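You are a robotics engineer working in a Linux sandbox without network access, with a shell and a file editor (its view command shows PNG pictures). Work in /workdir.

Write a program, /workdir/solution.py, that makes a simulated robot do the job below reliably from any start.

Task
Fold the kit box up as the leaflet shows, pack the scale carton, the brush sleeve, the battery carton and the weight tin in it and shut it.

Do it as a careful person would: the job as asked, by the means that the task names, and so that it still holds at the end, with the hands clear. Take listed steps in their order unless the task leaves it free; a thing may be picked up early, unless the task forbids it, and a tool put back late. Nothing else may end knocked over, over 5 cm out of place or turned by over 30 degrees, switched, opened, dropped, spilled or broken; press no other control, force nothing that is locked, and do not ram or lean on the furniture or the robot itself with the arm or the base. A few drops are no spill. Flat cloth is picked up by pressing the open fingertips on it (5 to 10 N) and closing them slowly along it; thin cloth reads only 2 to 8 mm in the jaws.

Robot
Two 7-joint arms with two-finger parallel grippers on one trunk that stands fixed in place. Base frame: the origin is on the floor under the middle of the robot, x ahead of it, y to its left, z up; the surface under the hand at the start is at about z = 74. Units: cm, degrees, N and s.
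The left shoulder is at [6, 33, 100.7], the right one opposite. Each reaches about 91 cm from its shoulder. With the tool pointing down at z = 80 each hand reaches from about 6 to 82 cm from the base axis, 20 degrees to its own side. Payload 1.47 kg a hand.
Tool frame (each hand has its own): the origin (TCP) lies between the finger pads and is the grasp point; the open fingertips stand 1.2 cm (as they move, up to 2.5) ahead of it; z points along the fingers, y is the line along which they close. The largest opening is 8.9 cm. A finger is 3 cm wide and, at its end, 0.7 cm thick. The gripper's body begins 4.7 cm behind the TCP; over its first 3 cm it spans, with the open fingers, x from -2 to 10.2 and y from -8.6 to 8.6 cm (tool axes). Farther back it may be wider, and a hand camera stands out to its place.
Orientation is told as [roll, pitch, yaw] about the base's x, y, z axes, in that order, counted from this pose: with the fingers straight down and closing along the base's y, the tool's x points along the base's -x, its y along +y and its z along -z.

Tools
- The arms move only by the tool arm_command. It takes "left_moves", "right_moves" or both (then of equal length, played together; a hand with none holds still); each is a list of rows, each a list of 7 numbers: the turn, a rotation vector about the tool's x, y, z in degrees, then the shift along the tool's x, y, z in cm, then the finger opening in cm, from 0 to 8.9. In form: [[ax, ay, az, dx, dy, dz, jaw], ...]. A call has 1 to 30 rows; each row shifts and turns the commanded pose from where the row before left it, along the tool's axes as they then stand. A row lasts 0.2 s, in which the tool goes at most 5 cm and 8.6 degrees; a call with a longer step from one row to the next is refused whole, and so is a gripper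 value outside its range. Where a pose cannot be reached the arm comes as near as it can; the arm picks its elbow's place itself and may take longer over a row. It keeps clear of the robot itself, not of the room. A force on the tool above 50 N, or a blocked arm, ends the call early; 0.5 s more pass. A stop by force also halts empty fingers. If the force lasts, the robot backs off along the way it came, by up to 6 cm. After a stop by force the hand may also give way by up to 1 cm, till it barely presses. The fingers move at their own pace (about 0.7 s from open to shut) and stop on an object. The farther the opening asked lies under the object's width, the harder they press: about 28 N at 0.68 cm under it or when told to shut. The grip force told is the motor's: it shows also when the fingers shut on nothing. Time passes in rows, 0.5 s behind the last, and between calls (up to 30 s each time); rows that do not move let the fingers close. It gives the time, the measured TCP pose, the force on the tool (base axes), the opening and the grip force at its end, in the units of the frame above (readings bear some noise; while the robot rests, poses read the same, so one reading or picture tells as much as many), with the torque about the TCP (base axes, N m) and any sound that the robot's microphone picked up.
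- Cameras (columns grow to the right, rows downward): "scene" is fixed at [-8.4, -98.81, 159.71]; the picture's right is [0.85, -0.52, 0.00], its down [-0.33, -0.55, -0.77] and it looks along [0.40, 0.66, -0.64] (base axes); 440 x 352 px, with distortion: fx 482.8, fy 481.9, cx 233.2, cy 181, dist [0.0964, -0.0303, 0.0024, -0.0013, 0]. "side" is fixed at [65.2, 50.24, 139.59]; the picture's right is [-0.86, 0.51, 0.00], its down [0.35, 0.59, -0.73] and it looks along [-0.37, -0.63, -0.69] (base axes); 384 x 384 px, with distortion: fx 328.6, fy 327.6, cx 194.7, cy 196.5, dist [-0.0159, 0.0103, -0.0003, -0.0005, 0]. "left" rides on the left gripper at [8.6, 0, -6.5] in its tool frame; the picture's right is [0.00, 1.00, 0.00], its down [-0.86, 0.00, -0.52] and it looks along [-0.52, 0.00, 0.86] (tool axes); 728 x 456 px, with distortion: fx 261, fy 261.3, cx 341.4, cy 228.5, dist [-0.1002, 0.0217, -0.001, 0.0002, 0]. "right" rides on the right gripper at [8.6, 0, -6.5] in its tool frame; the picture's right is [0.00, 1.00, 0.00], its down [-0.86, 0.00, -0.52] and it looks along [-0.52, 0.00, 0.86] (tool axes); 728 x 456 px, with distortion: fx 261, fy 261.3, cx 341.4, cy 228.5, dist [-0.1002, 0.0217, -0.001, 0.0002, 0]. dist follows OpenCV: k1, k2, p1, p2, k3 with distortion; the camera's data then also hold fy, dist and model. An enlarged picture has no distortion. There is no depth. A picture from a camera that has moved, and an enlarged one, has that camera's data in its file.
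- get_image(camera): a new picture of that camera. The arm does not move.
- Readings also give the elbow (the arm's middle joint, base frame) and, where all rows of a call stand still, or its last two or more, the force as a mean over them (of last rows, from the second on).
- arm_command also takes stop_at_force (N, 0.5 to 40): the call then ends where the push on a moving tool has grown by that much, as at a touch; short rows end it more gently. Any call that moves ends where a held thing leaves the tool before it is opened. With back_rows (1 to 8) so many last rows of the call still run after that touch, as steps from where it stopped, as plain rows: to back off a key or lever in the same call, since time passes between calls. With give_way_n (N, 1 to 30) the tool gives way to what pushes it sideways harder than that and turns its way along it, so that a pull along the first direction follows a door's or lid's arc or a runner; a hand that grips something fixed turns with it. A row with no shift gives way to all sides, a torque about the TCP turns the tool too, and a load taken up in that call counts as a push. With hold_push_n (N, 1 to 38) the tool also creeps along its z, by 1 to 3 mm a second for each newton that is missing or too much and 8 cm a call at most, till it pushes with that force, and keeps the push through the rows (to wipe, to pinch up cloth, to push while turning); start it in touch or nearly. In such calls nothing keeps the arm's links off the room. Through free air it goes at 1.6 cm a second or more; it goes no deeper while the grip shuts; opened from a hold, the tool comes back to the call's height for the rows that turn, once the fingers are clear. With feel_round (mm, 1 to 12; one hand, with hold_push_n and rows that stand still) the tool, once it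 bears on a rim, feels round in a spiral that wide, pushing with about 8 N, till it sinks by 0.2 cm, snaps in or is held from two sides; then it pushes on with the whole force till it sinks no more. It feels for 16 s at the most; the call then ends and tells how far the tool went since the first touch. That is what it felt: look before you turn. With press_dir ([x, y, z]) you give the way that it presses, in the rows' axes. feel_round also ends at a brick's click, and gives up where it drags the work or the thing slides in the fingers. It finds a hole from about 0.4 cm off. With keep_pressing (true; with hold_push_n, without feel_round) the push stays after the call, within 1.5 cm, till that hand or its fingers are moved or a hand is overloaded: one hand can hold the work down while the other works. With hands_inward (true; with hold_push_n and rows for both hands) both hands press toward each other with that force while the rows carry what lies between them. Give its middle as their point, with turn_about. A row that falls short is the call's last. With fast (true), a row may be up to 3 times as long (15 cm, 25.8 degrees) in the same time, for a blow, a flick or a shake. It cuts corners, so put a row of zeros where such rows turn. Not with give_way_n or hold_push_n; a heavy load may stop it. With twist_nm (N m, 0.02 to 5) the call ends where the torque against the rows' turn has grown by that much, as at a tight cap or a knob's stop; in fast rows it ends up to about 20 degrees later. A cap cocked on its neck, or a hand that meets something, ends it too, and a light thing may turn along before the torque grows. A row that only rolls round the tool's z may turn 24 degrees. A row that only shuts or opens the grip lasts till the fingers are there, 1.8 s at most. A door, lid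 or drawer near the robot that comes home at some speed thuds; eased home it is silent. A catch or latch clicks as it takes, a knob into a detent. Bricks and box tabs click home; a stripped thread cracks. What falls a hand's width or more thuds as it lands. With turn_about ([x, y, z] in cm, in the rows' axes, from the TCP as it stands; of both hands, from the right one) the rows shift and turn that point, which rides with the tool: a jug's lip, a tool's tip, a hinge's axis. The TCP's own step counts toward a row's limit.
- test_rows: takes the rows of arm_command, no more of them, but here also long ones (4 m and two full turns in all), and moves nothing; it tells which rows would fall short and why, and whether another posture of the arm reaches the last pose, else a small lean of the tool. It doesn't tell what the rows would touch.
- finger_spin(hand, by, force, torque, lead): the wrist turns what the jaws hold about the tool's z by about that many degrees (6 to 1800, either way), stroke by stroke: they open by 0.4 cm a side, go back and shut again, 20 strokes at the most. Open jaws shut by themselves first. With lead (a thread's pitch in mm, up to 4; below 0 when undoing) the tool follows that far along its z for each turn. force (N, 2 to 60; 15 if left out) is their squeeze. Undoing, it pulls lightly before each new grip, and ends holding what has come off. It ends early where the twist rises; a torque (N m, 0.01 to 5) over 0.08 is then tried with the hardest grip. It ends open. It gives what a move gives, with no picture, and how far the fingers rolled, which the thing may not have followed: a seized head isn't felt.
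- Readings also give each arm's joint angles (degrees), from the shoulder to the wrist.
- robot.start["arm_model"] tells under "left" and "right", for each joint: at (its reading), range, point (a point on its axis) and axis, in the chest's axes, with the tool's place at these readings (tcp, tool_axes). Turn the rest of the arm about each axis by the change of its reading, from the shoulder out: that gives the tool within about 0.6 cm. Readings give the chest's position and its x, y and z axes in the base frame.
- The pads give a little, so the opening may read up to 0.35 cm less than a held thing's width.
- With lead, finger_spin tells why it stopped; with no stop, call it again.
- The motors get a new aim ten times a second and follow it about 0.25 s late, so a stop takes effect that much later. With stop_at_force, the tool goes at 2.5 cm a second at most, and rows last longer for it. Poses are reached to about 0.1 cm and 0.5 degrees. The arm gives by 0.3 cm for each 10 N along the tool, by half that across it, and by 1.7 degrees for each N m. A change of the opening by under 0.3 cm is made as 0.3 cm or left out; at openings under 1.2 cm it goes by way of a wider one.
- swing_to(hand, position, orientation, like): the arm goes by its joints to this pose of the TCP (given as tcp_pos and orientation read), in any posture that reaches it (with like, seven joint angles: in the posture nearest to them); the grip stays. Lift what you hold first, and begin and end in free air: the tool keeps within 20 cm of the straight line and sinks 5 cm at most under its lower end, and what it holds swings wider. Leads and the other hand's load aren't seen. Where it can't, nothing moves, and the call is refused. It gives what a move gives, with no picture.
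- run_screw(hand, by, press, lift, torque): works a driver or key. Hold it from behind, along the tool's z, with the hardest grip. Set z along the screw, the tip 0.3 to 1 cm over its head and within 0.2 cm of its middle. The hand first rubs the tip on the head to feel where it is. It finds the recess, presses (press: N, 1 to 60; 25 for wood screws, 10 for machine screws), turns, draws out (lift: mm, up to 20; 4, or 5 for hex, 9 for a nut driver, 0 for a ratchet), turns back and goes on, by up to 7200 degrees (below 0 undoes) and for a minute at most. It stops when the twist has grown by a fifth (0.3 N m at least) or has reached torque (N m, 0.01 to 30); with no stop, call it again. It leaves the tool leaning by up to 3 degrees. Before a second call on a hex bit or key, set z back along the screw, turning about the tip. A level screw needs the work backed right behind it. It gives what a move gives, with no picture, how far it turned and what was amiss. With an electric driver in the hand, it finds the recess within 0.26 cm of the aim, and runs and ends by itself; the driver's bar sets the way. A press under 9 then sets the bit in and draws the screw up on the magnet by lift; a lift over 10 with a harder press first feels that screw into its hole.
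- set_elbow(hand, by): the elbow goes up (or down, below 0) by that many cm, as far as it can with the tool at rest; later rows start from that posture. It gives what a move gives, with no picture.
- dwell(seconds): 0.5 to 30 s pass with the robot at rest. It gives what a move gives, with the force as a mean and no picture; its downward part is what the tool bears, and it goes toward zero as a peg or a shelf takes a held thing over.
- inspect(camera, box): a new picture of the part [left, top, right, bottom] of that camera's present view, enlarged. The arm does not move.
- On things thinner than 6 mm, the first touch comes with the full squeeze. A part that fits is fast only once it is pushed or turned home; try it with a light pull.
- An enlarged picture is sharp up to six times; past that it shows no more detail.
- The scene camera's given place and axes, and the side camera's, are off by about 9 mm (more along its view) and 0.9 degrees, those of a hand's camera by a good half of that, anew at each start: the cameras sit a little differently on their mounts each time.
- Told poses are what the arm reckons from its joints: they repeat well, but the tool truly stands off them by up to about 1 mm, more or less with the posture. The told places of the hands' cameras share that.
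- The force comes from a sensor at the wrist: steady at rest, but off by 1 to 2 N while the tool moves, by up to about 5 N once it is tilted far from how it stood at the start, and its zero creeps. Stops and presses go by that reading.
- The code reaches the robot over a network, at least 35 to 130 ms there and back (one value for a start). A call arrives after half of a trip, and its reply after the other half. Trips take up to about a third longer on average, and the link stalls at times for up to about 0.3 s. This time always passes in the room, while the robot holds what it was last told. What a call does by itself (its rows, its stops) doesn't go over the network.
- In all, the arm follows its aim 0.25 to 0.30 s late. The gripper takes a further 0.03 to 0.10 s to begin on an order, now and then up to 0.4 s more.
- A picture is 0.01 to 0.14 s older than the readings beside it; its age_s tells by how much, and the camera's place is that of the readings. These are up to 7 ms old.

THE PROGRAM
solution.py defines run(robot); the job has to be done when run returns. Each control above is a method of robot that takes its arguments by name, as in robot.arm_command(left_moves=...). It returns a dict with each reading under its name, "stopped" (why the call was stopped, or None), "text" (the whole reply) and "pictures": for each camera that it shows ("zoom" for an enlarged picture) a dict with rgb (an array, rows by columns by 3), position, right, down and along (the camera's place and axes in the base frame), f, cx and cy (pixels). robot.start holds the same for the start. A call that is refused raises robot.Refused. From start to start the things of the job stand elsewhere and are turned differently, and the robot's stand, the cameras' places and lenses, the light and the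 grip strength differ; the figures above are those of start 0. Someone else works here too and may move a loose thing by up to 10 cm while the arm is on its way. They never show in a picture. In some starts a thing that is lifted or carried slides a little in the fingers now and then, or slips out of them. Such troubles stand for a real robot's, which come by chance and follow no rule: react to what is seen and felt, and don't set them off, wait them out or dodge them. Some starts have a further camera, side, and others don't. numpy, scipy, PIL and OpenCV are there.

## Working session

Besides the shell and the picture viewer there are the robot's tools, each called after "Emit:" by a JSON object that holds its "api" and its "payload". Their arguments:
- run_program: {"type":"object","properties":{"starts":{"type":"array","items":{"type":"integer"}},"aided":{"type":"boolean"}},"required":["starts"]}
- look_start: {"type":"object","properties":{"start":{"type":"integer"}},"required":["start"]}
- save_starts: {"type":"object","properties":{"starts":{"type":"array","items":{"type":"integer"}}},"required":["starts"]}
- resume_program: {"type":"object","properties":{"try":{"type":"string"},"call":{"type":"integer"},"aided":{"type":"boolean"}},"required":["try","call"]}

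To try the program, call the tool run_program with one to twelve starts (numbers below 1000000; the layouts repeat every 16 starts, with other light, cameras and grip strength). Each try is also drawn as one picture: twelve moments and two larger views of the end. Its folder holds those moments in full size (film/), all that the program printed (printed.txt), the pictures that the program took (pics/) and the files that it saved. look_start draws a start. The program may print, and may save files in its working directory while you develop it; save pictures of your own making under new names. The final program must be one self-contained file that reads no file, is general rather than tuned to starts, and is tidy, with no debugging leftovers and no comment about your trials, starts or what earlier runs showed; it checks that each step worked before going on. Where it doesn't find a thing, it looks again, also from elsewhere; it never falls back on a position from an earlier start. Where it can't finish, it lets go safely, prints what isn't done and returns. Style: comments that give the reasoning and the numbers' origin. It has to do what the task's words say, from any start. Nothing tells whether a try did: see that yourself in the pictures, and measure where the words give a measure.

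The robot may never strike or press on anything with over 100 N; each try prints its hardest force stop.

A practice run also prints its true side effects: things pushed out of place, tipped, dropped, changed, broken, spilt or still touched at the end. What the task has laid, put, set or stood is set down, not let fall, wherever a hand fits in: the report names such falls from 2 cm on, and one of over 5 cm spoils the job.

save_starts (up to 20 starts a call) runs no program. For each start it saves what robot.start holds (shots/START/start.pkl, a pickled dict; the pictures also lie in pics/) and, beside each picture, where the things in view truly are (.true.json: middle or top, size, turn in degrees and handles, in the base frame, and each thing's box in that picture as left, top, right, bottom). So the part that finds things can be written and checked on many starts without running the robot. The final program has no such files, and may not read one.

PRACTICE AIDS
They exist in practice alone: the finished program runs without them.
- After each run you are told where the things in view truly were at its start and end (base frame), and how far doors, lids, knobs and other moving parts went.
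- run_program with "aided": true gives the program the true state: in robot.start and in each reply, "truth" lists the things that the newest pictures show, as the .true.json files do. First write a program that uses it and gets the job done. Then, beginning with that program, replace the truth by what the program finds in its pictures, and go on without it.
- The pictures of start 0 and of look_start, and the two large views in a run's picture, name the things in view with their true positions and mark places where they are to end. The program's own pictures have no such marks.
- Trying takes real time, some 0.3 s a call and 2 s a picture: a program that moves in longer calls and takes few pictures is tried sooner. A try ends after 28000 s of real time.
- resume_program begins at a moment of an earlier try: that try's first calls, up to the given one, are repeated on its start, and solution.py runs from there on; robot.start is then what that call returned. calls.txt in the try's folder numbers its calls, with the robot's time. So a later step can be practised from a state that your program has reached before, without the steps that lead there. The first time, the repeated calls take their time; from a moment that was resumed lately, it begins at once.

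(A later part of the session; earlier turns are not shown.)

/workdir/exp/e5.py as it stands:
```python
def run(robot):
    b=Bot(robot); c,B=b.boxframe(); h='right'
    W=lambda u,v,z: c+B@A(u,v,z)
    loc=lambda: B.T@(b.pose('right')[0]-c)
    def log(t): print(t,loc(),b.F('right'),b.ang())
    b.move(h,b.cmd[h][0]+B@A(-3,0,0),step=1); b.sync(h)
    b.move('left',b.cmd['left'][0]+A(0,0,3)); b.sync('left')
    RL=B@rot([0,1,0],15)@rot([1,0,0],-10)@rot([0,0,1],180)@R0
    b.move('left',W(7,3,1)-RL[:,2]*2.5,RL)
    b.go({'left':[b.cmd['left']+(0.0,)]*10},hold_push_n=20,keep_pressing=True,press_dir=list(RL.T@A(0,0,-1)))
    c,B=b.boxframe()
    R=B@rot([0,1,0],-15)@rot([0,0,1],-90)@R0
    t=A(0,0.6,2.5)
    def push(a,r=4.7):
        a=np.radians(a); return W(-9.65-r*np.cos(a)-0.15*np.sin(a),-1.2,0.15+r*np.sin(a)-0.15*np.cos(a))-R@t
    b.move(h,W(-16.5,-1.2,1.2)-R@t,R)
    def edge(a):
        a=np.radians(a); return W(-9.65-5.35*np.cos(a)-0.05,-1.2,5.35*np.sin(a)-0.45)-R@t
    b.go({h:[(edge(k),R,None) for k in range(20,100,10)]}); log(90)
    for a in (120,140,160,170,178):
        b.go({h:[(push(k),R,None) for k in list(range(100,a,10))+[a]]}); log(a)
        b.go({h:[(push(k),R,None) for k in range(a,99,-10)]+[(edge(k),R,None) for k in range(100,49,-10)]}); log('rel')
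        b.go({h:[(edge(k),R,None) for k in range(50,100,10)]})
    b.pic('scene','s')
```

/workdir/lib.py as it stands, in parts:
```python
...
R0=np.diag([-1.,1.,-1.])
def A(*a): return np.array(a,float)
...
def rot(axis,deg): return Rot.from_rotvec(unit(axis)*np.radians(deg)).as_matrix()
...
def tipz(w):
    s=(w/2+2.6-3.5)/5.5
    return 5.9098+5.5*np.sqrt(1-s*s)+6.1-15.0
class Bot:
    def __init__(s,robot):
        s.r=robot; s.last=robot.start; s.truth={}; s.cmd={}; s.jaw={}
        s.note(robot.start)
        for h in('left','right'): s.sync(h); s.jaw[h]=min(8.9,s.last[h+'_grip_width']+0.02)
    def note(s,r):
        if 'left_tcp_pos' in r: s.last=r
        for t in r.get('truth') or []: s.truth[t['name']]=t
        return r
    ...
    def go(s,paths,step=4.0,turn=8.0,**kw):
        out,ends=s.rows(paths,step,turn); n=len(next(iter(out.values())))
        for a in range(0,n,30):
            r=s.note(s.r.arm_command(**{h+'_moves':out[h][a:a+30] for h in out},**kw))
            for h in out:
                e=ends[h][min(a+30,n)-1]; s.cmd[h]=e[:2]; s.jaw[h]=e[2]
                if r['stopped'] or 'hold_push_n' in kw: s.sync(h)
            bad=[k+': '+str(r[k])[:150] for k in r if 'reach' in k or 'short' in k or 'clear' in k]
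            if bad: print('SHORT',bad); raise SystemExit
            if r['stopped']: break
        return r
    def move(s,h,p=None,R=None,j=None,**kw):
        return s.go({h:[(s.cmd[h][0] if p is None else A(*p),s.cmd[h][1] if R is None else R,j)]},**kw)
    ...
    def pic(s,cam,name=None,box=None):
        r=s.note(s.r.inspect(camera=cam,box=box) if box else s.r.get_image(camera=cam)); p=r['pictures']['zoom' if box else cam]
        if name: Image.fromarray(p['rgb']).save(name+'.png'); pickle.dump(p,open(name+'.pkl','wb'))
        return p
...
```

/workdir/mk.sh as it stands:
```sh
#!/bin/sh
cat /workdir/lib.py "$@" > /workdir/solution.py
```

Emit:
{"api": "resume_program", "payload": {"try": "016_start7", "call": 19, "aided": true}}

```text
start 7: the program ran to its end; ended at 79 s after 22 calls; force stops 0; side effects: kit is still touched; picture: runs/019_start7/film.png
truly, at the start (base frame, cm): kit box middle [46.5, -15.5, 74.1], turned -179.0 degrees; scale carton middle [54.6, 13.2, 75.9], turned -90.0 degrees; kit box inside top [46.5, -15.7, 74.3], turned -179.0 degrees; brush sleeve middle [46.6, 13.2, 75.7], turned -90.0 degrees; battery carton middle [40.6, 14.1, 75.7], turned -90.0 degrees; weight tin middle [34.1, 12.1, 75.8], turned -90.0 degrees; kit box right side middle [34.2, -15.7, 74.1], turned to 0.0 degrees (shut 90.0, open 0.0); kit box back wall middle [46.7, -25.9, 74.1], turned to -0.0 degrees (shut 90.0, open 0.0); kit box front wall middle [46.4, -5.2, 74.1], turned to -0.0 degrees (shut 90.0, open 0.0); kit box right back ear middle [34.4, -26.0, 74.1], turned to 0.0 degrees (shut 90.0, open 0.0); kit box right front ear middle [34.1, -5.5, 74.1], turned to -0.0 degrees (shut 90.0, open 0.0); kit box wall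 top middle [46.3, -2.2, 74.1], turned to -0.0 degrees (shut 90.0, open 0.0); kit box left side middle [58.9, -15.4, 74.1], turned to 0.0 degrees (shut 90.0, open 0.0); kit box inner wall middle [46.3, 0.7, 74.1], turned to -0.0 degrees (shut 90.0, open 0.0); kit box left back ear middle [59.0, -25.6, 74.1], turned to 0.0 degrees (shut 90.0, open 0.0); kit box lid middle [46.8, -35.7, 74.1], turned to 0.0 degrees (shut 90.0, open 0.0)
truly, at the end (base frame, cm): kit box middle [47.3, -16.0, 74.2], turned -178.0 degrees; scale carton middle [54.6, 13.2, 75.9], turned -90.0 degrees; kit box inside top [47.3, -16.2, 74.3], turned -178.0 degrees; brush sleeve middle [46.6, 13.2, 75.7], turned -90.0 degrees; battery carton middle [40.6, 14.1, 75.7], turned -90.0 degrees; weight tin middle [34.1, 12.1, 75.8], turned -90.0 degrees; kit box left side middle [59.6, -15.7, 74.2], turned to 0.0 degrees (shut 90.0, open 0.0); kit box right side middle [35.2, -16.3, 75.1], turned to 20.1 degrees (shut 90.0, open 0.0); kit box left front ear middle [59.3, -5.4, 74.2], turned to 0.0 degrees (shut 90.0, open 0.0); kit box right back ear middle [35.4, -26.6, 75.1], turned to 0.0 degrees (shut 90.0, open 0.0); kit box front wall middle [47.0, -5.7, 74.2], turned to 0.0 degrees (shut 90.0, open 0.0); kit box right front ear middle [34.9, -6.1, 75.1], turned to 0.0 degrees (shut 90.0, open 0.0); kit box wall top middle [46.9, -2.7, 74.2], turned to -0.0 degrees (shut 90.0, open 0.0); kit box left back ear middle [59.9, -25.9, 74.2], turned to 0.0 degrees (shut 90.0, open 0.0); kit box back wall middle [47.6, -26.3, 74.2], turned to 0.0 degrees (shut 90.0, open 0.0); kit box inner wall middle [46.9, 0.3, 74.2], turned to -0.0 degrees (shut 90.0, open 0.0)
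truly, parts that move: kit box right side turns from 90 (shut) to 0 (open) degrees: 0 at the start, 0 to 47.6 on the way, 20.1 at the end; kit box back wall turns from 90 (shut) to 0 (open) degrees: -0 at the start, -0 to -0 on the way, 0 at the end; kit box front wall turns from 90 (shut) to 0 (open) degrees: -0 at the start, -0 to -0 on the way, 0 at the end; kit box right back ear turns from 90 (shut) to 0 (open) degrees: 0 at the start, 0 to 0 on the way, 0 at the end; kit box right front ear turns from 90 (shut) to 0 (open) degrees: -0 at the start, -0 to -0 on the way, 0 at the end; kit box wall top turns from 90 (shut) to 0 (open) degrees: -0 at the start, -0 to -0 on the way, -0 at the end; kit box left side turns from 90 (shut) to 0 (open) degrees: 0 at the start, 0 to 0 on the way, 0 at the end; kit box inner wall turns from 90 (shut) to 0 (open) degrees: -0 at the start, -0 to -0 on the way, -0 at the end
90 [-10.92  -1.21   7.1 ] [-0.6  0.1  0.5] box [47.2, -15.9, 74.2] -179.0 tilt 0 | rs=20
120 [-8.67 -1.27  6.52] [-0.5  0.1  0.7] box [47.2, -15.9, 74.2] -179.0 tilt 0 | rs=20
rel [-14.38  -1.17   5.84] [-0.5  0.1  0.7] box [47.2, -15.9, 74.2] -179.0 tilt 0 | rs=20
140 [-7.34 -1.26  5.5 ] [-0.6 -0.1  0.4] box [47.2, -15.9, 74.2] -179.0 tilt 0 | rs=20
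rel [-14.38  -1.18   5.86] [-0.5  0.   0.7] box [47.3, -15.9, 74.2] -178.0 tilt 0 | rs=20
160 [-6.49 -1.22  4.06] [-0.5  0.3  0.6] box [47.3, -16.0, 74.2] -178.0 tilt 0 | rs=20
rel [-14.38  -1.15   5.89] [-0.8  0.2  1. ] box [47.3, -16.0, 74.2] -178.0 tilt 0 | rs=20
170 [-6.31 -1.26  3.28] [-0.3  0.2  0.5] box [47.3, -16.0, 74.2] -178.0 tilt 0 | rs=20
rel [-14.41  -1.21   5.85] [-0.6 -0.1  0.7] box [47.3, -16.0, 74.2] -178.0 tilt 0 | rs=20
178 [-6.21 -1.28  2.74] [-1.  -1.2  3.2] box [47.3, -16.0, 74.1] -178.0 tilt 0 | rs=20
rel [-14.38  -1.24   5.85] [-0.6  0.1  0.5] box [47.3, -16.0, 74.2] -178.0 tilt 0 | rs=20
```

```bash
cd /workdir; python3 - <<'EOF'
s=open('exp/e5.py').read()
s=s.replace("R=B@rot([0,1,0],-15)@rot([0,0,1],-90)@R0\n    t=A(0,0.6,2.5)","R=B@rot([0,1,0],-20)@R0\n    t=A(-1.5,0,2.4)")
s=s.replace("def push(a,r=4.7)","def push(a,r=4.2)")
s=s.replace("a=np.radians(a); return W(-9.65-5.35*np.cos(a)-0.05,-1.2,5.35*np.sin(a)-0.45)-R@t","if a>=70: return push(a)\n        a=np.radians(a); return W(-9.65-5.35*np.cos(a)-0.05,-1.2,5.35*np.sin(a))+1.2*R[:,2]-R@t")
s=s.replace("b.move(h,W(-16.5,-1.2,1.2)-R@t,R)","b.move(h,W(-17,-1.2,4)-R@t,R); b.move(h,W(-16.5,-1.2,0.7)-R@t,R)")
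s=s.replace("range(100,49,-10)","range(100,39,-10)").replace("range(50,100,10)","range(40,100,10)")
open('exp/e5.py','w').write(s)
EOF
./mk.sh exp/e5.py
```

```text
(no output)
```

Emit:
{"api": "resume_program", "payload": {"try": "016_start7", "call": 19, "aided": true}}

```text
start 7: the program ran to its end; ended at 82 s after 23 calls; force stops 2, the hardest at 126 N; side effects: kit is still touched; picture: runs/020_start7/film.png
truly, at the start (base frame, cm): kit box middle [46.5, -15.5, 74.1], turned -179.0 degrees; scale carton middle [54.6, 13.2, 75.9], turned -90.0 degrees; kit box inside top [46.5, -15.7, 74.3], turned -179.0 degrees; brush sleeve middle [46.6, 13.2, 75.7], turned -90.0 degrees; battery carton middle [40.6, 14.1, 75.7], turned -90.0 degrees; weight tin middle [34.1, 12.1, 75.8], turned -90.0 degrees; kit box right side middle [34.2, -15.7, 74.1], turned to 0.0 degrees (shut 90.0, open 0.0); kit box back wall middle [46.7, -25.9, 74.1], turned to -0.0 degrees (shut 90.0, open 0.0); kit box front wall middle [46.4, -5.2, 74.1], turned to -0.0 degrees (shut 90.0, open 0.0); kit box right back ear middle [34.4, -26.0, 74.1], turned to 0.0 degrees (shut 90.0, open 0.0); kit box right front ear middle [34.1, -5.5, 74.1], turned to -0.0 degrees (shut 90.0, open 0.0); kit box wall top middle [46.3, -2.2, 74.1], turned to -0.0 degrees (shut 90.0, open 0.0); kit box left side middle [58.9, -15.4, 74.1], turned to 0.0 degrees (shut 90.0, open 0.0); kit box inner wall middle [46.3, 0.7, 74.1], turned to -0.0 degrees (shut 90.0, open 0.0); kit box left back ear middle [59.0, -25.6, 74.1], turned to 0.0 degrees (shut 90.0, open 0.0); kit box lid middle [46.8, -35.7, 74.1], turned to 0.0 degrees (shut 90.0, open 0.0)
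truly, at the end (base frame, cm): kit box middle [48.1, -15.8, 74.1], turned -179.0 degrees; scale carton middle [54.6, 13.2, 75.9], turned -90.0 degrees; kit box inside top [48.1, -16.0, 74.3], turned -179.0 degrees; brush sleeve middle [46.6, 13.2, 75.7], turned -90.0 degrees; battery carton middle [40.6, 14.1, 75.7], turned -90.0 degrees; weight tin middle [34.1, 12.1, 75.8], turned -90.0 degrees; kit box right side middle [35.9, -16.1, 75.1], turned to 20.0 degrees (shut 90.0, open 0.0); kit box left side middle [60.4, -15.5, 74.2], turned to 0.0 degrees (shut 90.0, open 0.0); kit box left front ear middle [60.2, -5.3, 74.2], turned to 0.0 degrees (shut 90.0, open 0.0); kit box right back ear middle [36.2, -26.3, 75.1], turned to 0.0 degrees (shut 90.0, open 0.0); kit box front wall middle [47.9, -5.5, 74.2], turned to 0.0 degrees (shut 90.0, open 0.0); kit box right front ear middle [35.7, -5.8, 75.1], turned to 0.0 degrees (shut 90.0, open 0.0); kit box wall top middle [47.8, -2.5, 74.2], turned to -0.0 degrees (shut 90.0, open 0.0); kit box left back ear middle [60.6, -25.8, 74.2], turned to 0.0 degrees (shut 90.0, open 0.0); kit box back wall middle [48.3, -26.1, 74.2], turned to 0.0 degrees (shut 90.0, open 0.0); kit box inner wall middle [47.7, 0.5, 74.2], turned to 0.0 degrees (shut 90.0, open 0.0)
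truly, parts that move: kit box right side turns from 90 (shut) to 0 (open) degrees: 0 at the start, 0 to 47.6 on the way, 20 at the end; kit box back wall turns from 90 (shut) to 0 (open) degrees: -0 at the start, -0 to -0 on the way, 0 at the end; kit box front wall turns from 90 (shut) to 0 (open) degrees: -0 at the start, -0 to -0 on the way, 0 at the end; kit box right back ear turns from 90 (shut) to 0 (open) degrees: 0 at the start, 0 to 0 on the way, 0 at the end; kit box right front ear turns from 90 (shut) to 0 (open) degrees: -0 at the start, -0 to -0 on the way, 0 at the end; kit box wall top turns from 90 (shut) to 0 (open) degrees: -0 at the start, -0 to -0 on the way, -0 at the end; kit box left side turns from 90 (shut) to 0 (open) degrees: 0 at the start, 0 to 0 on the way, 0 at the end; kit box inner wall turns from 90 (shut) to 0 (open) degrees: -0 at the start, -0 to -0 on the way, 0 at the end
90 [-18.49  -1.14   2.79] [-0.6  0.   1.3] box [47.2, -15.8, 74.1] -179.0 tilt 0 | rs=19
120 [-9.92 -1.18  5.55] [-0.8 -0.1  0.8] box [48.0, -15.8, 74.1] -179.0 tilt 0 | rs=20
rel [-15.65  -1.13   4.06] [-0.7  0.3  0.7] box [48.0, -15.8, 74.2] -179.0 tilt 0 | rs=20
140 [-8.83 -1.17  4.59] [-0.8  0.4  0.9] box [48.0, -15.8, 74.2] -179.0 tilt 0 | rs=20
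rel [-15.64  -1.13   4.09] [-0.6  0.4  0.9] box [48.0, -15.8, 74.2] -179.0 tilt 0 | rs=20
160 [-7.98 -1.16  3.46] [-0.5  0.1  0.9] box [48.0, -15.8, 74.2] -179.0 tilt 0 | rs=20
rel [-15.64  -1.16   4.03] [-0.6  0.1  1.1] box [48.0, -15.8, 74.1] -179.0 tilt 0 | rs=20
170 [-7.88 -1.12  3.05] [-4.5 -1.8 12.9] box [48.1, -15.8, 74.1] -179.0 tilt 0 | rs=20
rel [-15.63  -1.1    4.08] [-0.7 -0.3  0.9] box [48.1, -15.8, 74.1] -179.0 tilt 0 | rs=20
178 [-7.81 -1.12  3.03] [-10.   -4.6  37.1] box [48.1, -15.8, 74.1] -179.0 tilt 0 | rs=20
rel [-15.61  -1.16   4.06] [-1.2  0.1  0.7] box [48.1, -15.8, 74.1] -179.0 tilt 0 | rs=20
```

```bash
cd /workdir; python3 - <<'EOF'
s=open('lib.py').read()
s=s.replace("class Bot:","""def lowest(p,R,w):
    zt=tipz(w); k=w/2
    pts=[(x,y*sy,z) for sy in(-1,1) for x,y,z in [(1.25,k+0.6,zt),(-1.25,k+0.6,zt),(1.6,k+0.6,zt-0.35),(-1.6,k+0.6,zt-0.35),(0.8,k+1.3,zt-0.8),(-0.8,k+1.3,zt-0.8),(0.8,5.3+k*0.8,zt-6-k*0.4),(-0.8,5.3+k*0.8,zt-6-k*0.4),(2.2,5.3,-4.6),(-2.2,5.3,-4.6),(9.6,1.6,-6.2),(11.4,1.6,-8.7),(-5.8,1.6,-8)]]
    return (p+np.array(pts)@R.T)[:,2].min()
class Bot:""")
s=s.replace("""n=len(next(iter(out.values())))
""","""n=len(next(iter(out.values())))
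        if 'stop_at_force' not in kw and 'hold_push_n' not in kw:
            for h in ends:
                z=min(lowest(*e) for e in ends[h])
                if z<73.85: print('FLOOR',h,z); raise SystemExit
""")
open('lib.py','w').write(s)
s=open('exp/e5.py').read()
s=s.replace("R=B@rot([0,1,0],-20)@R0","R=B@R0").replace("t=A(-1.5,0,2.4)","t=A(-1.55,0,2.4)").replace("if a>=70: return push(a)","if a>=90: return push(a)")
s=s.replace("-1.2,0.7)-R@t,R)","-1.2,0.7)-R@t,R,step=1)").replace("(120,140,160,170,178)","(120,140,160,170)")
s=s.replace("; log(a)","; log(a)").replace("for k in list(range(100,a,10))+[a]]})","for k in list(range(100,a,5))+[a]]})")
s=s.replace("    b.pic('scene','s')","""    b.go({h:[(push(k),R,None) for k in range(100,171,5)]}); b.move(h,b.cmd[h][0]-A(0,0,1.5),step=0.1,stop_at_force=12); log('end')
    b.go({h:[(push(k),R,None) for k in range(170,99,-10)]+[(edge(k),R,None) for k in range(100,39,-10)]}); log('rel')
    b.pic('scene','s')""")
open('exp/e5.py','w').write(s)
EOF
./mk.sh exp/e5.py
```

```text
(no output)
```

Emit:
{"api": "resume_program", "payload": {"try": "016_start7", "call": 19, "aided": true}}

```text
start 7: the program ran to its end; ended at 89 s after 23 calls; force stops 0; side effects: kit is still touched; picture: runs/021_start7/film.png
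truly, at the start (base frame, cm): kit box middle [46.5, -15.5, 74.1], turned -179.0 degrees; scale carton middle [54.6, 13.2, 75.9], turned -90.0 degrees; kit box inside top [46.5, -15.7, 74.3], turned -179.0 degrees; brush sleeve middle [46.6, 13.2, 75.7], turned -90.0 degrees; battery carton middle [40.6, 14.1, 75.7], turned -90.0 degrees; weight tin middle [34.1, 12.1, 75.8], turned -90.0 degrees; kit box right side middle [34.2, -15.7, 74.1], turned to 0.0 degrees (shut 90.0, open 0.0); kit box back wall middle [46.7, -25.9, 74.1], turned to -0.0 degrees (shut 90.0, open 0.0); kit box front wall middle [46.4, -5.2, 74.1], turned to -0.0 degrees (shut 90.0, open 0.0); kit box right back ear middle [34.4, -26.0, 74.1], turned to 0.0 degrees (shut 90.0, open 0.0); kit box right front ear middle [34.1, -5.5, 74.1], turned to -0.0 degrees (shut 90.0, open 0.0); kit box wall top middle [46.3, -2.2, 74.1], turned to -0.0 degrees (shut 90.0, open 0.0); kit box left side middle [58.9, -15.4, 74.1], turned to 0.0 degrees (shut 90.0, open 0.0); kit box inner wall middle [46.3, 0.7, 74.1], turned to -0.0 degrees (shut 90.0, open 0.0); kit box left back ear middle [59.0, -25.6, 74.1], turned to 0.0 degrees (shut 90.0, open 0.0); kit box lid middle [46.8, -35.7, 74.1], turned to 0.0 degrees (shut 90.0, open 0.0)
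truly, at the end (base frame, cm): kit box middle [47.5, -16.0, 74.1], turned -178.0 degrees; scale carton middle [54.6, 13.2, 75.9], turned -90.0 degrees; kit box inside top [47.5, -16.2, 74.3], turned -178.0 degrees; brush sleeve middle [46.6, 13.2, 75.7], turned -90.0 degrees; battery carton middle [40.6, 14.1, 75.7], turned -90.0 degrees; weight tin middle [34.1, 12.1, 75.8], turned -90.0 degrees; kit box left side middle [59.9, -15.6, 74.2], turned to 0.4 degrees (shut 90.0, open 0.0); kit box right side middle [38.0, -16.4, 76.8], turned to 92.7 degrees (shut 90.0, open 0.0); kit box left front ear middle [59.5, -5.4, 74.2], turned to 0.0 degrees (shut 90.0, open 0.0); kit box right back ear middle [36.4, -25.9, 76.9], turned to -41.8 degrees (shut 90.0, open 0.0); kit box right front ear middle [35.7, -6.9, 76.9], turned to -41.8 degrees (shut 90.0, open 0.0); kit box front wall middle [47.2, -5.7, 74.2], turned to 0.0 degrees (shut 90.0, open 0.0); kit box wall top middle [47.1, -2.7, 74.2], turned to -0.0 degrees (shut 90.0, open 0.0); kit box left back ear middle [60.2, -25.9, 74.2], turned to 0.0 degrees (shut 90.0, open 0.0); kit box back wall middle [47.9, -26.4, 74.2], turned to 0.0 degrees (shut 90.0, open 0.0); kit box inner wall middle [47.0, 0.2, 74.2], turned to -0.0 degrees (shut 90.0, open 0.0)
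truly, parts that move: kit box right side turns from 90 (shut) to 0 (open) degrees: 0 at the start, 0 to 161.6 on the way, 92.7 at the end; kit box back wall turns from 90 (shut) to 0 (open) degrees: -0 at the start, -0 to -0 on the way, 0 at the end; kit box front wall turns from 90 (shut) to 0 (open) degrees: -0 at the start, -0 to -0 on the way, 0 at the end; kit box right back ear turns from 90 (shut) to 0 (open) degrees: 0 at the start, -78.9 to 0 on the way, -41.8 at the end; kit box right front ear turns from 90 (shut) to 0 (open) degrees: -0 at the start, -78.9 to -0 on the way, -41.8 at the end; kit box wall top turns from 90 (shut) to 0 (open) degrees: -0 at the start, -0 to -0 on the way, -0 at the end; kit box left side turns from 90 (shut) to 0 (open) degrees: 0 at the start, 0 to 0.4 on the way, 0.4 at the end; kit box inner wall turns from 90 (shut) to 0 (open) degrees: -0 at the start, -0 to -0 on the way, -0 at the end
90 [-11.46  -1.22   6.65] [-3.2 -0.2  0.1] box [47.4, -16.0, 74.2] -178.0 tilt 0 | rs=84
120 [-9.29 -1.19  6.22] [-3.2  0.7  2.5] box [47.5, -16.0, 74.1] -178.0 tilt 0 | rs=114
rel [-15.35  -1.27   4.59] [-0.3 -0.2  0.5] box [47.5, -16.0, 74.2] -178.0 tilt 0 | rs=57
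140 [-8.04 -1.19  5.4 ] [-4.   0.1  5.3] box [47.5, -16.0, 74.1] -178.0 tilt 0 | rbe=-2 rfe=-2 rs=136
rel [-15.3   -1.2    4.54] [-0.3  0.   0.2] box [47.5, -16.0, 74.2] -178.0 tilt 0 | rbe=-1 rfe=-1 rs=69
160 [-7.45 -1.19  4.58] [-13.7  -1.9  22.7] box [47.5, -16.0, 74.1] -178.0 tilt 0 | rbe=-35 rfe=-35 rs=150
rel [-15.27  -1.24   4.58] [-0.2  0.   0.4] box [47.5, -16.0, 74.2] -178.0 tilt 0 | rbe=-24 rfe=-24 rs=80
170 [-7.14 -1.19  3.88] [-12.6  -3.3  25. ] box [47.5, -16.0, 74.1] -178.0 tilt 0 | rbe=-79 rfe=-79 rs=161
rel [-15.35  -1.25   4.51] [-0.5  0.   0.3] box [47.5, -16.0, 74.2] -178.0 tilt 0 | rbe=-38 rfe=-38 rs=87
end [-7.18 -1.17  3.98] [-8.1 -1.5 12.3] box [47.5, -16.0, 74.1] -178.0 tilt 0 | rbe=-76 rfe=-76 rs=160
rel [-15.27  -1.23   4.41] [-0.5 -0.2  0.2] box [47.5, -16.0, 74.1] -178.0 tilt 0 | rbe=-42 rfe=-42 rs=93
```

```bash
cd /workdir
python3 - <<'EOF'
s=open('exp/e5.py').read()
i=s.index("    for a in (120,140,160,170)")
s=s[:i]+"""    for a,dw in ((138,0),(138,0),(138,0),(138,20),(138,0)):
        b.go({h:[(push(k),R,None) for k in list(range(100,a,5))+[a]]}); log(a)
        if dw: b.note(robot.dwell(seconds=dw)); log('dw')
        b.go({h:[(push(k),R,None) for k in range(a,99,-10)]+[(edge(k),R,None) for k in range(100,49,-10)]}); log('rel')
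        b.go({h:[(edge(k),R,None) for k in range(50,100,10)]}); log('90')
    for a in (100,110,120,130,141,143): b.move(h,push(a),step=0.5); log(a)
    b.go({h:[(push(k),R,None) for k in range(140,99,-10)]+[(edge(k),R,None) for k in range(100,49,-10)]}); log('rel')
"""
open('exp/e5.py','w').write(s)
EOF
./mk.sh exp/e5.py
```

```text
(no output)
```

Emit:
{"api": "resume_program", "payload": {"try": "016_start7", "call": 19, "aided": true}}

```text
start 7: the program ran to its end; ended at 112 s after 30 calls; force stops 0; side effects: kit is still touched; picture: runs/022_start7/film.png
truly, at the start (base frame, cm): kit box middle [46.5, -15.5, 74.1], turned -179.0 degrees; scale carton middle [54.6, 13.2, 75.9], turned -90.0 degrees; kit box inside top [46.5, -15.7, 74.3], turned -179.0 degrees; brush sleeve middle [46.6, 13.2, 75.7], turned -90.0 degrees; battery carton middle [40.6, 14.1, 75.7], turned -90.0 degrees; weight tin middle [34.1, 12.1, 75.8], turned -90.0 degrees; kit box right side middle [34.2, -15.7, 74.1], turned to 0.0 degrees (shut 90.0, open 0.0); kit box back wall middle [46.7, -25.9, 74.1], turned to -0.0 degrees (shut 90.0, open 0.0); kit box front wall middle [46.4, -5.2, 74.1], turned to -0.0 degrees (shut 90.0, open 0.0); kit box right back ear middle [34.4, -26.0, 74.1], turned to 0.0 degrees (shut 90.0, open 0.0); kit box right front ear middle [34.1, -5.5, 74.1], turned to -0.0 degrees (shut 90.0, open 0.0); kit box wall top middle [46.3, -2.2, 74.1], turned to -0.0 degrees (shut 90.0, open 0.0); kit box left side middle [58.9, -15.4, 74.1], turned to 0.0 degrees (shut 90.0, open 0.0); kit box inner wall middle [46.3, 0.7, 74.1], turned to -0.0 degrees (shut 90.0, open 0.0); kit box left back ear middle [59.0, -25.6,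 74.1], turned to 0.0 degrees (shut 90.0, open 0.0); kit box lid middle [46.8, -35.7, 74.1], turned to 0.0 degrees (shut 90.0, open 0.0)
truly, at the end (base frame, cm): kit box middle [47.5, -16.1, 74.2], turned -178.0 degrees; scale carton middle [54.6, 13.2, 75.9], turned -90.0 degrees; kit box inside top [47.5, -16.2, 74.3], turned -178.0 degrees; brush sleeve middle [46.6, 13.2, 75.7], turned -90.0 degrees; battery carton middle [40.6, 14.1, 75.7], turned -90.0 degrees; weight tin middle [34.1, 12.1, 75.8], turned -90.0 degrees; kit box right side middle [37.5, -16.4, 76.8], turned to 81.1 degrees (shut 90.0, open 0.0); kit box left side middle [59.9, -15.7, 74.2], turned to 0.2 degrees (shut 90.0, open 0.0); kit box left front ear middle [59.5, -5.4, 74.2], turned to 0.0 degrees (shut 90.0, open 0.0); kit box right back ear middle [37.8, -26.7, 76.8], turned to -1.0 degrees (shut 90.0, open 0.0); kit box front wall middle [47.2, -5.8, 74.2], turned to 0.0 degrees (shut 90.0, open 0.0); kit box right front ear middle [37.1, -6.2, 76.8], turned to -1.0 degrees (shut 90.0, open 0.0); kit box wall top middle [47.1, -2.8, 74.2], turned to -0.0 degrees (shut 90.0, open 0.0); kit box left back ear middle [60.2, -25.9, 74.2], turned to 0.0 degrees (shut 90.0, open 0.0); kit box back wall middle [47.9, -26.4, 74.2], turned to 0.0 degrees (shut 90.0, open 0.0); kit box inner wall middle [47.0, 0.2, 74.2], turned to -0.0 degrees (shut 90.0, open 0.0)
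truly, parts that move: kit box right side turns from 90 (shut) to 0 (open) degrees: 0 at the start, 0 to 138.6 on the way, 81.1 at the end; kit box back wall turns from 90 (shut) to 0 (open) degrees: -0 at the start, -0 to -0 on the way, 0 at the end; kit box front wall turns from 90 (shut) to 0 (open) degrees: -0 at the start, -0 to -0 on the way, 0 at the end; kit box right back ear turns from 90 (shut) to 0 (open) degrees: 0 at the start, -7.6 to 0 on the way, -1 at the end; kit box right front ear turns from 90 (shut) to 0 (open) degrees: -0 at the start, -7.6 to -0 on the way, -1 at the end; kit box wall top turns from 90 (shut) to 0 (open) degrees: -0 at the start, -0 to -0 on the way, -0 at the end; kit box left side turns from 90 (shut) to 0 (open) degrees: 0 at the start, 0 to 0.2 on the way, 0.2 at the end; kit box inner wall turns from 90 (shut) to 0 (open) degrees: -0 at the start, -0 to -0 on the way, -0 at the end
90 [-11.46  -1.22   6.65] [-3.2 -0.2  0.1] box [47.4, -16.0, 74.2] -178.0 tilt 0 | rs=84
138 [-8.17 -1.17  5.47] [-2.   0.7  3.1] box [47.5, -16.0, 74.1] -178.0 tilt 0 | rs=134
rel [-14.66  -1.24   5.19] [-0.4 -0.1  0.3] box [47.5, -16.0, 74.2] -178.0 tilt 0 | rs=68
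90 [-11.31  -1.22   6.64] [-1.2  0.   0.3] box [47.5, -16.0, 74.2] -178.0 tilt 0 | rs=86
138 [-8.15 -1.2   5.47] [-2.5  0.9  4. ] box [47.5, -16.0, 74.1] -178.0 tilt 0 | rs=134
rel [-14.66  -1.14   5.19] [-0.6  0.4  0.3] box [47.5, -16.0, 74.2] -178.0 tilt 0 | rs=72
90 [-11.31  -1.22   6.68] [-1.4 -0.2  0.6] box [47.5, -16.0, 74.2] -178.0 tilt 0 | rs=86
138 [-8.13 -1.18  5.43] [-2.5 -0.3  4.3] box [47.5, -16.0, 74.1] -178.0 tilt 0 | rbe=-1 rfe=-1 rs=135
rel [-14.63  -1.2    5.2 ] [-0.4  0.2  0.6] box [47.5, -16.0, 74.2] -178.0 tilt 0 | rbe=-1 rfe=-1 rs=75
90 [-11.28  -1.24   6.65] [-0.9 -0.3  0.4] box [47.5, -16.0, 74.2] -178.0 tilt 0 | rbe=-1 rfe=-1 rs=86
138 [-8.16 -1.21  5.4 ] [-2.3 -0.3  3.6] box [47.5, -16.0, 74.1] -178.0 tilt 0 | rbe=-1 rfe=-1 rs=135
dw [-8.15 -1.22  5.39] [-2.  -0.3  3.4] box [47.5, -16.0, 74.1] -178.0 tilt 0 | rbe=-1 rfe=-1 rs=135
rel [-14.61  -1.19   5.21] [-0.5  0.2  0.2] box [47.5, -16.0, 74.2] -178.0 tilt 0 | rbe=-1 rfe=-1 rs=80
90 [-11.25  -1.22   6.63] [-0.7 -0.1  0.4] box [47.5, -16.0, 74.1] -178.0 tilt 0 | rbe=-1 rfe=-1 rs=86
138 [-8.15 -1.22  5.43] [-1.5 -0.2  3.2] box [47.5, -16.0, 74.1] -178.0 tilt 0 | rbe=-1 rfe=-1 rs=134
rel [-14.67  -1.18   5.16] [-0.2 -0.2  0.4] box [47.5, -16.1, 74.2] -178.0 tilt 0 | rbe=-1 rfe=-1 rs=80
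90 [-11.28  -1.18   6.64] [-0.8 -0.2  0.6] box [47.5, -16.1, 74.2] -178.0 tilt 0 | rbe=-1 rfe=-1 rs=86
100 [-10.58  -1.26   6.57] [-1.6 -0.5 -0.1] box [47.5, -16.1, 74.2] -178.0 tilt 0 | rbe=-1 rfe=-1 rs=94
110 [-9.84 -1.24  6.44] [-1.8 -0.8  0.4] box [47.5, -16.1, 74.2] -178.0 tilt 0 | rbe=-1 rfe=-1 rs=105
120 [-9.17 -1.19  6.18] [-1.9  0.7  1.8] box [47.5, -16.1, 74.1] -178.0 tilt 0 | rbe=-1 rfe=-1 rs=115
130 [-8.57 -1.18  5.81] [-2.1  1.   2.4] box [47.5, -16.1, 74.1] -178.0 tilt 0 | rbe=-1 rfe=-1 rs=126
141 [-8.01 -1.18  5.29] [-5.3  0.   5.9] box [47.5, -16.1, 74.1] -178.0 tilt 0 | rbe=-4 rfe=-4 rs=137
143 [-7.92 -1.19  5.21] [-4.6 -0.1  6.7] box [47.5, -16.1, 74.1] -178.0 tilt 0 | rbe=-8 rfe=-8 rs=139
rel [-14.61  -1.24   5.2 ] [-0.6 -0.1  0.1] box [47.5, -16.1, 74.2] -178.0 tilt 0 | rbe=-1 rfe=-1 rs=81
```

```bash
cd /workdir && cat lib.py && ls exp runs
```

```text
import numpy as np, pickle, cv2
from PIL import Image
from scipy.spatial.transform import Rotation as Rot
np.set_printoptions(precision=2,suppress=True,linewidth=200)
R0=np.diag([-1.,1.,-1.])
def A(*a): return np.array(a,float)
def unit(v): v=np.asarray(v,float); return v/np.linalg.norm(v)
def rot(axis,deg): return Rot.from_rotvec(unit(axis)*np.radians(deg)).as_matrix()
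def rpy2R(o): return Rot.from_euler('xyz',o,degrees=True).as_matrix()@R0
def R2rpy(R): return Rot.from_matrix(R@R0).as_euler('xyz',degrees=True)
def frame(z,x):
    z=unit(z); x=np.asarray(x,float); x=unit(x-z*(x@z)); return np.stack([x,np.cross(z,x),z],1)
def tipz(w):
    s=(w/2+2.6-3.5)/5.5
    return 5.9098+5.5*np.sqrt(1-s*s)+6.1-15.0
def lowest(p,R,w):
    zt=tipz(w); k=w/2
    pts=[(x,y*sy,z) for sy in(-1,1) for x,y,z in [(1.25,k+0.6,zt),(-1.25,k+0.6,zt),(1.6,k+0.6,zt-0.35),(-1.6,k+0.6,zt-0.35),(0.8,k+1.3,zt-0.8),(-0.8,k+1.3,zt-0.8),(0.8,5.3+k*0.8,zt-6-k*0.4),(-0.8,5.3+k*0.8,zt-6-k*0.4),(2.2,5.3,-4.6),(-2.2,5.3,-4.6),(9.6,1.6,-6.2),(11.4,1.6,-8.7),(-5.8,1.6,-8)]]
    return (p+np.array(pts)@R.T)[:,2].min()
class Bot:
    def __init__(s,robot):
        s.r=robot; s.last=robot.start; s.truth={}; s.cmd={}; s.jaw={}
        s.note(robot.start)
        for h in('left','right'): s.sync(h); s.jaw[h]=min(8.9,s.last[h+'_grip_width']+0.02)
    def note(s,r):
        if 'left_tcp_pos' in r: s.last=r
        for t in r.get('truth') or []: s.truth[t['name']]=t
        return r
    def pose(s,h): return A(*s.last[h+'_tcp_pos']),rpy2R(s.last[h+'_orientation'])
    def sync(s,h): s.cmd[h]=s.pose(h)
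    def F(s,h): return A(*s.last[h+'_force'])
    def rows(s,paths,step=4.0,turn=8.0):
        """paths: hand -> list of (p,R,jaw); same length"""
        n=len(next(iter(paths.values()))); out={h:[] for h in paths}; cur={h:s.cmd[h]+(s.jaw[h],) for h in paths}; ends={h:[] for h in paths}
        for i in range(n):
            k=1
            for h in paths:
                p,R,j=paths[h][i]; k=max(k,int(np.ceil(np.linalg.norm(p-cur[h][0])/step-1e-6)),int(np.ceil(np.degrees(Rot.from_matrix(cur[h][1].T@R).magnitude())/turn-1e-6)))
            for h in paths:
                p,R,j=paths[h][i]; p0,Ra,j0=cur[h]; rv=Rot.from_matrix(Ra.T@R).as_rotvec()/k; Rc=Ra
                if j is None: j=j0
                for m in range(k):
                    out[h].append([float(x) for x in (*np.degrees(rv),*(Rc.T@(p-p0)/k),j)]); Rc=Rc@Rot.from_rotvec(rv).as_matrix()
                    ends[h].append((p0+(p-p0)*(m+1)/k,Rc,j))
                cur[h]=(p,R,j)
        return out,ends
    def go(s,paths,step=4.0,turn=8.0,**kw):
        out,ends=s.rows(paths,step,turn); n=len(next(iter(out.values())))
        if 'stop_at_force' not in kw and 'hold_push_n' not in kw:
            for h in ends:
                z=min(lowest(*e) for e in ends[h])
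                if z<73.85: print('FLOOR',h,z); raise SystemExit
        for a in range(0,n,30):
            r=s.note(s.r.arm_command(**{h+'_moves':out[h][a:a+30] for h in out},**kw))
            for h in out:
                e=ends[h][min(a+30,n)-1]; s.cmd[h]=e[:2]; s.jaw[h]=e[2]
                if r['stopped'] or 'hold_push_n' in kw: s.sync(h)
            bad=[k+': '+str(r[k])[:150] for k in r if 'reach' in k or 'short' in k or 'clear' in k]
            if bad: print('SHORT',bad); raise SystemExit
            if r['stopped']: break
        return r
    def move(s,h,p=None,R=None,j=None,**kw):
        return s.go({h:[(s.cmd[h][0] if p is None else A(*p),s.cmd[h][1] if R is None else R,j)]},**kw)
    def swing(s,h,p,R,**kw):
        r=s.note(s.r.swing_to(hand=h,position=[float(x) for x in p],orientation=[float(x) for x in R2rpy(R)],**kw)); s.cmd[h]=(A(*p),R); return r
    def pic(s,cam,name=None,box=None):
        r=s.note(s.r.inspect(camera=cam,box=box) if box else s.r.get_image(camera=cam)); p=r['pictures']['zoom' if box else cam]
        if name: Image.fromarray(p['rgb']).save(name+'.png'); pickle.dump(p,open(name+'.pkl','wb'))
        return p
    def boxframe(s):
        t=s.truth['kit box']; return A(t['centre'][0],t['centre'][1],74.0),rot([0,0,1],t['yaw']+180)
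    def ang(s):
        t=s.truth['kit box']
        return f"box {t['centre']} {t['yaw']} tilt {t['tilt']} | "+' '.join(f"{''.join(w[0] for w in n.split()[2:]) if n!='kit box lid' else 'lid'}={t['now']:.0f}" for n,t in sorted(s.truth.items()) if 'now' in t and abs(t['now'])>0.4)
    def show(s,h,tag=''):
        l=s.last; print(f"{tag} t={l['time']} {h} p={l[h+'_tcp_pos']} o={l[h+'_orientation']} F={l[h+'_force']} w={l[h+'_grip_width']}",('STOP:'+str(l['stopped'])[:90]) if l['stopped'] else '')
exp:
e1.py
e2.py
e3.py
e4.py
e5.py
e6.py
e7.py

runs:
002_start0
003_start0
004_start0
005_start0
006_start0
007_start0
008_start7
009_start7
010_start7
011_start7
012_start7
013_start7
014_start7
015_start7
016_start7
017_start7
018_start7
019_start7
020_start7
021_start7
022_start7
```

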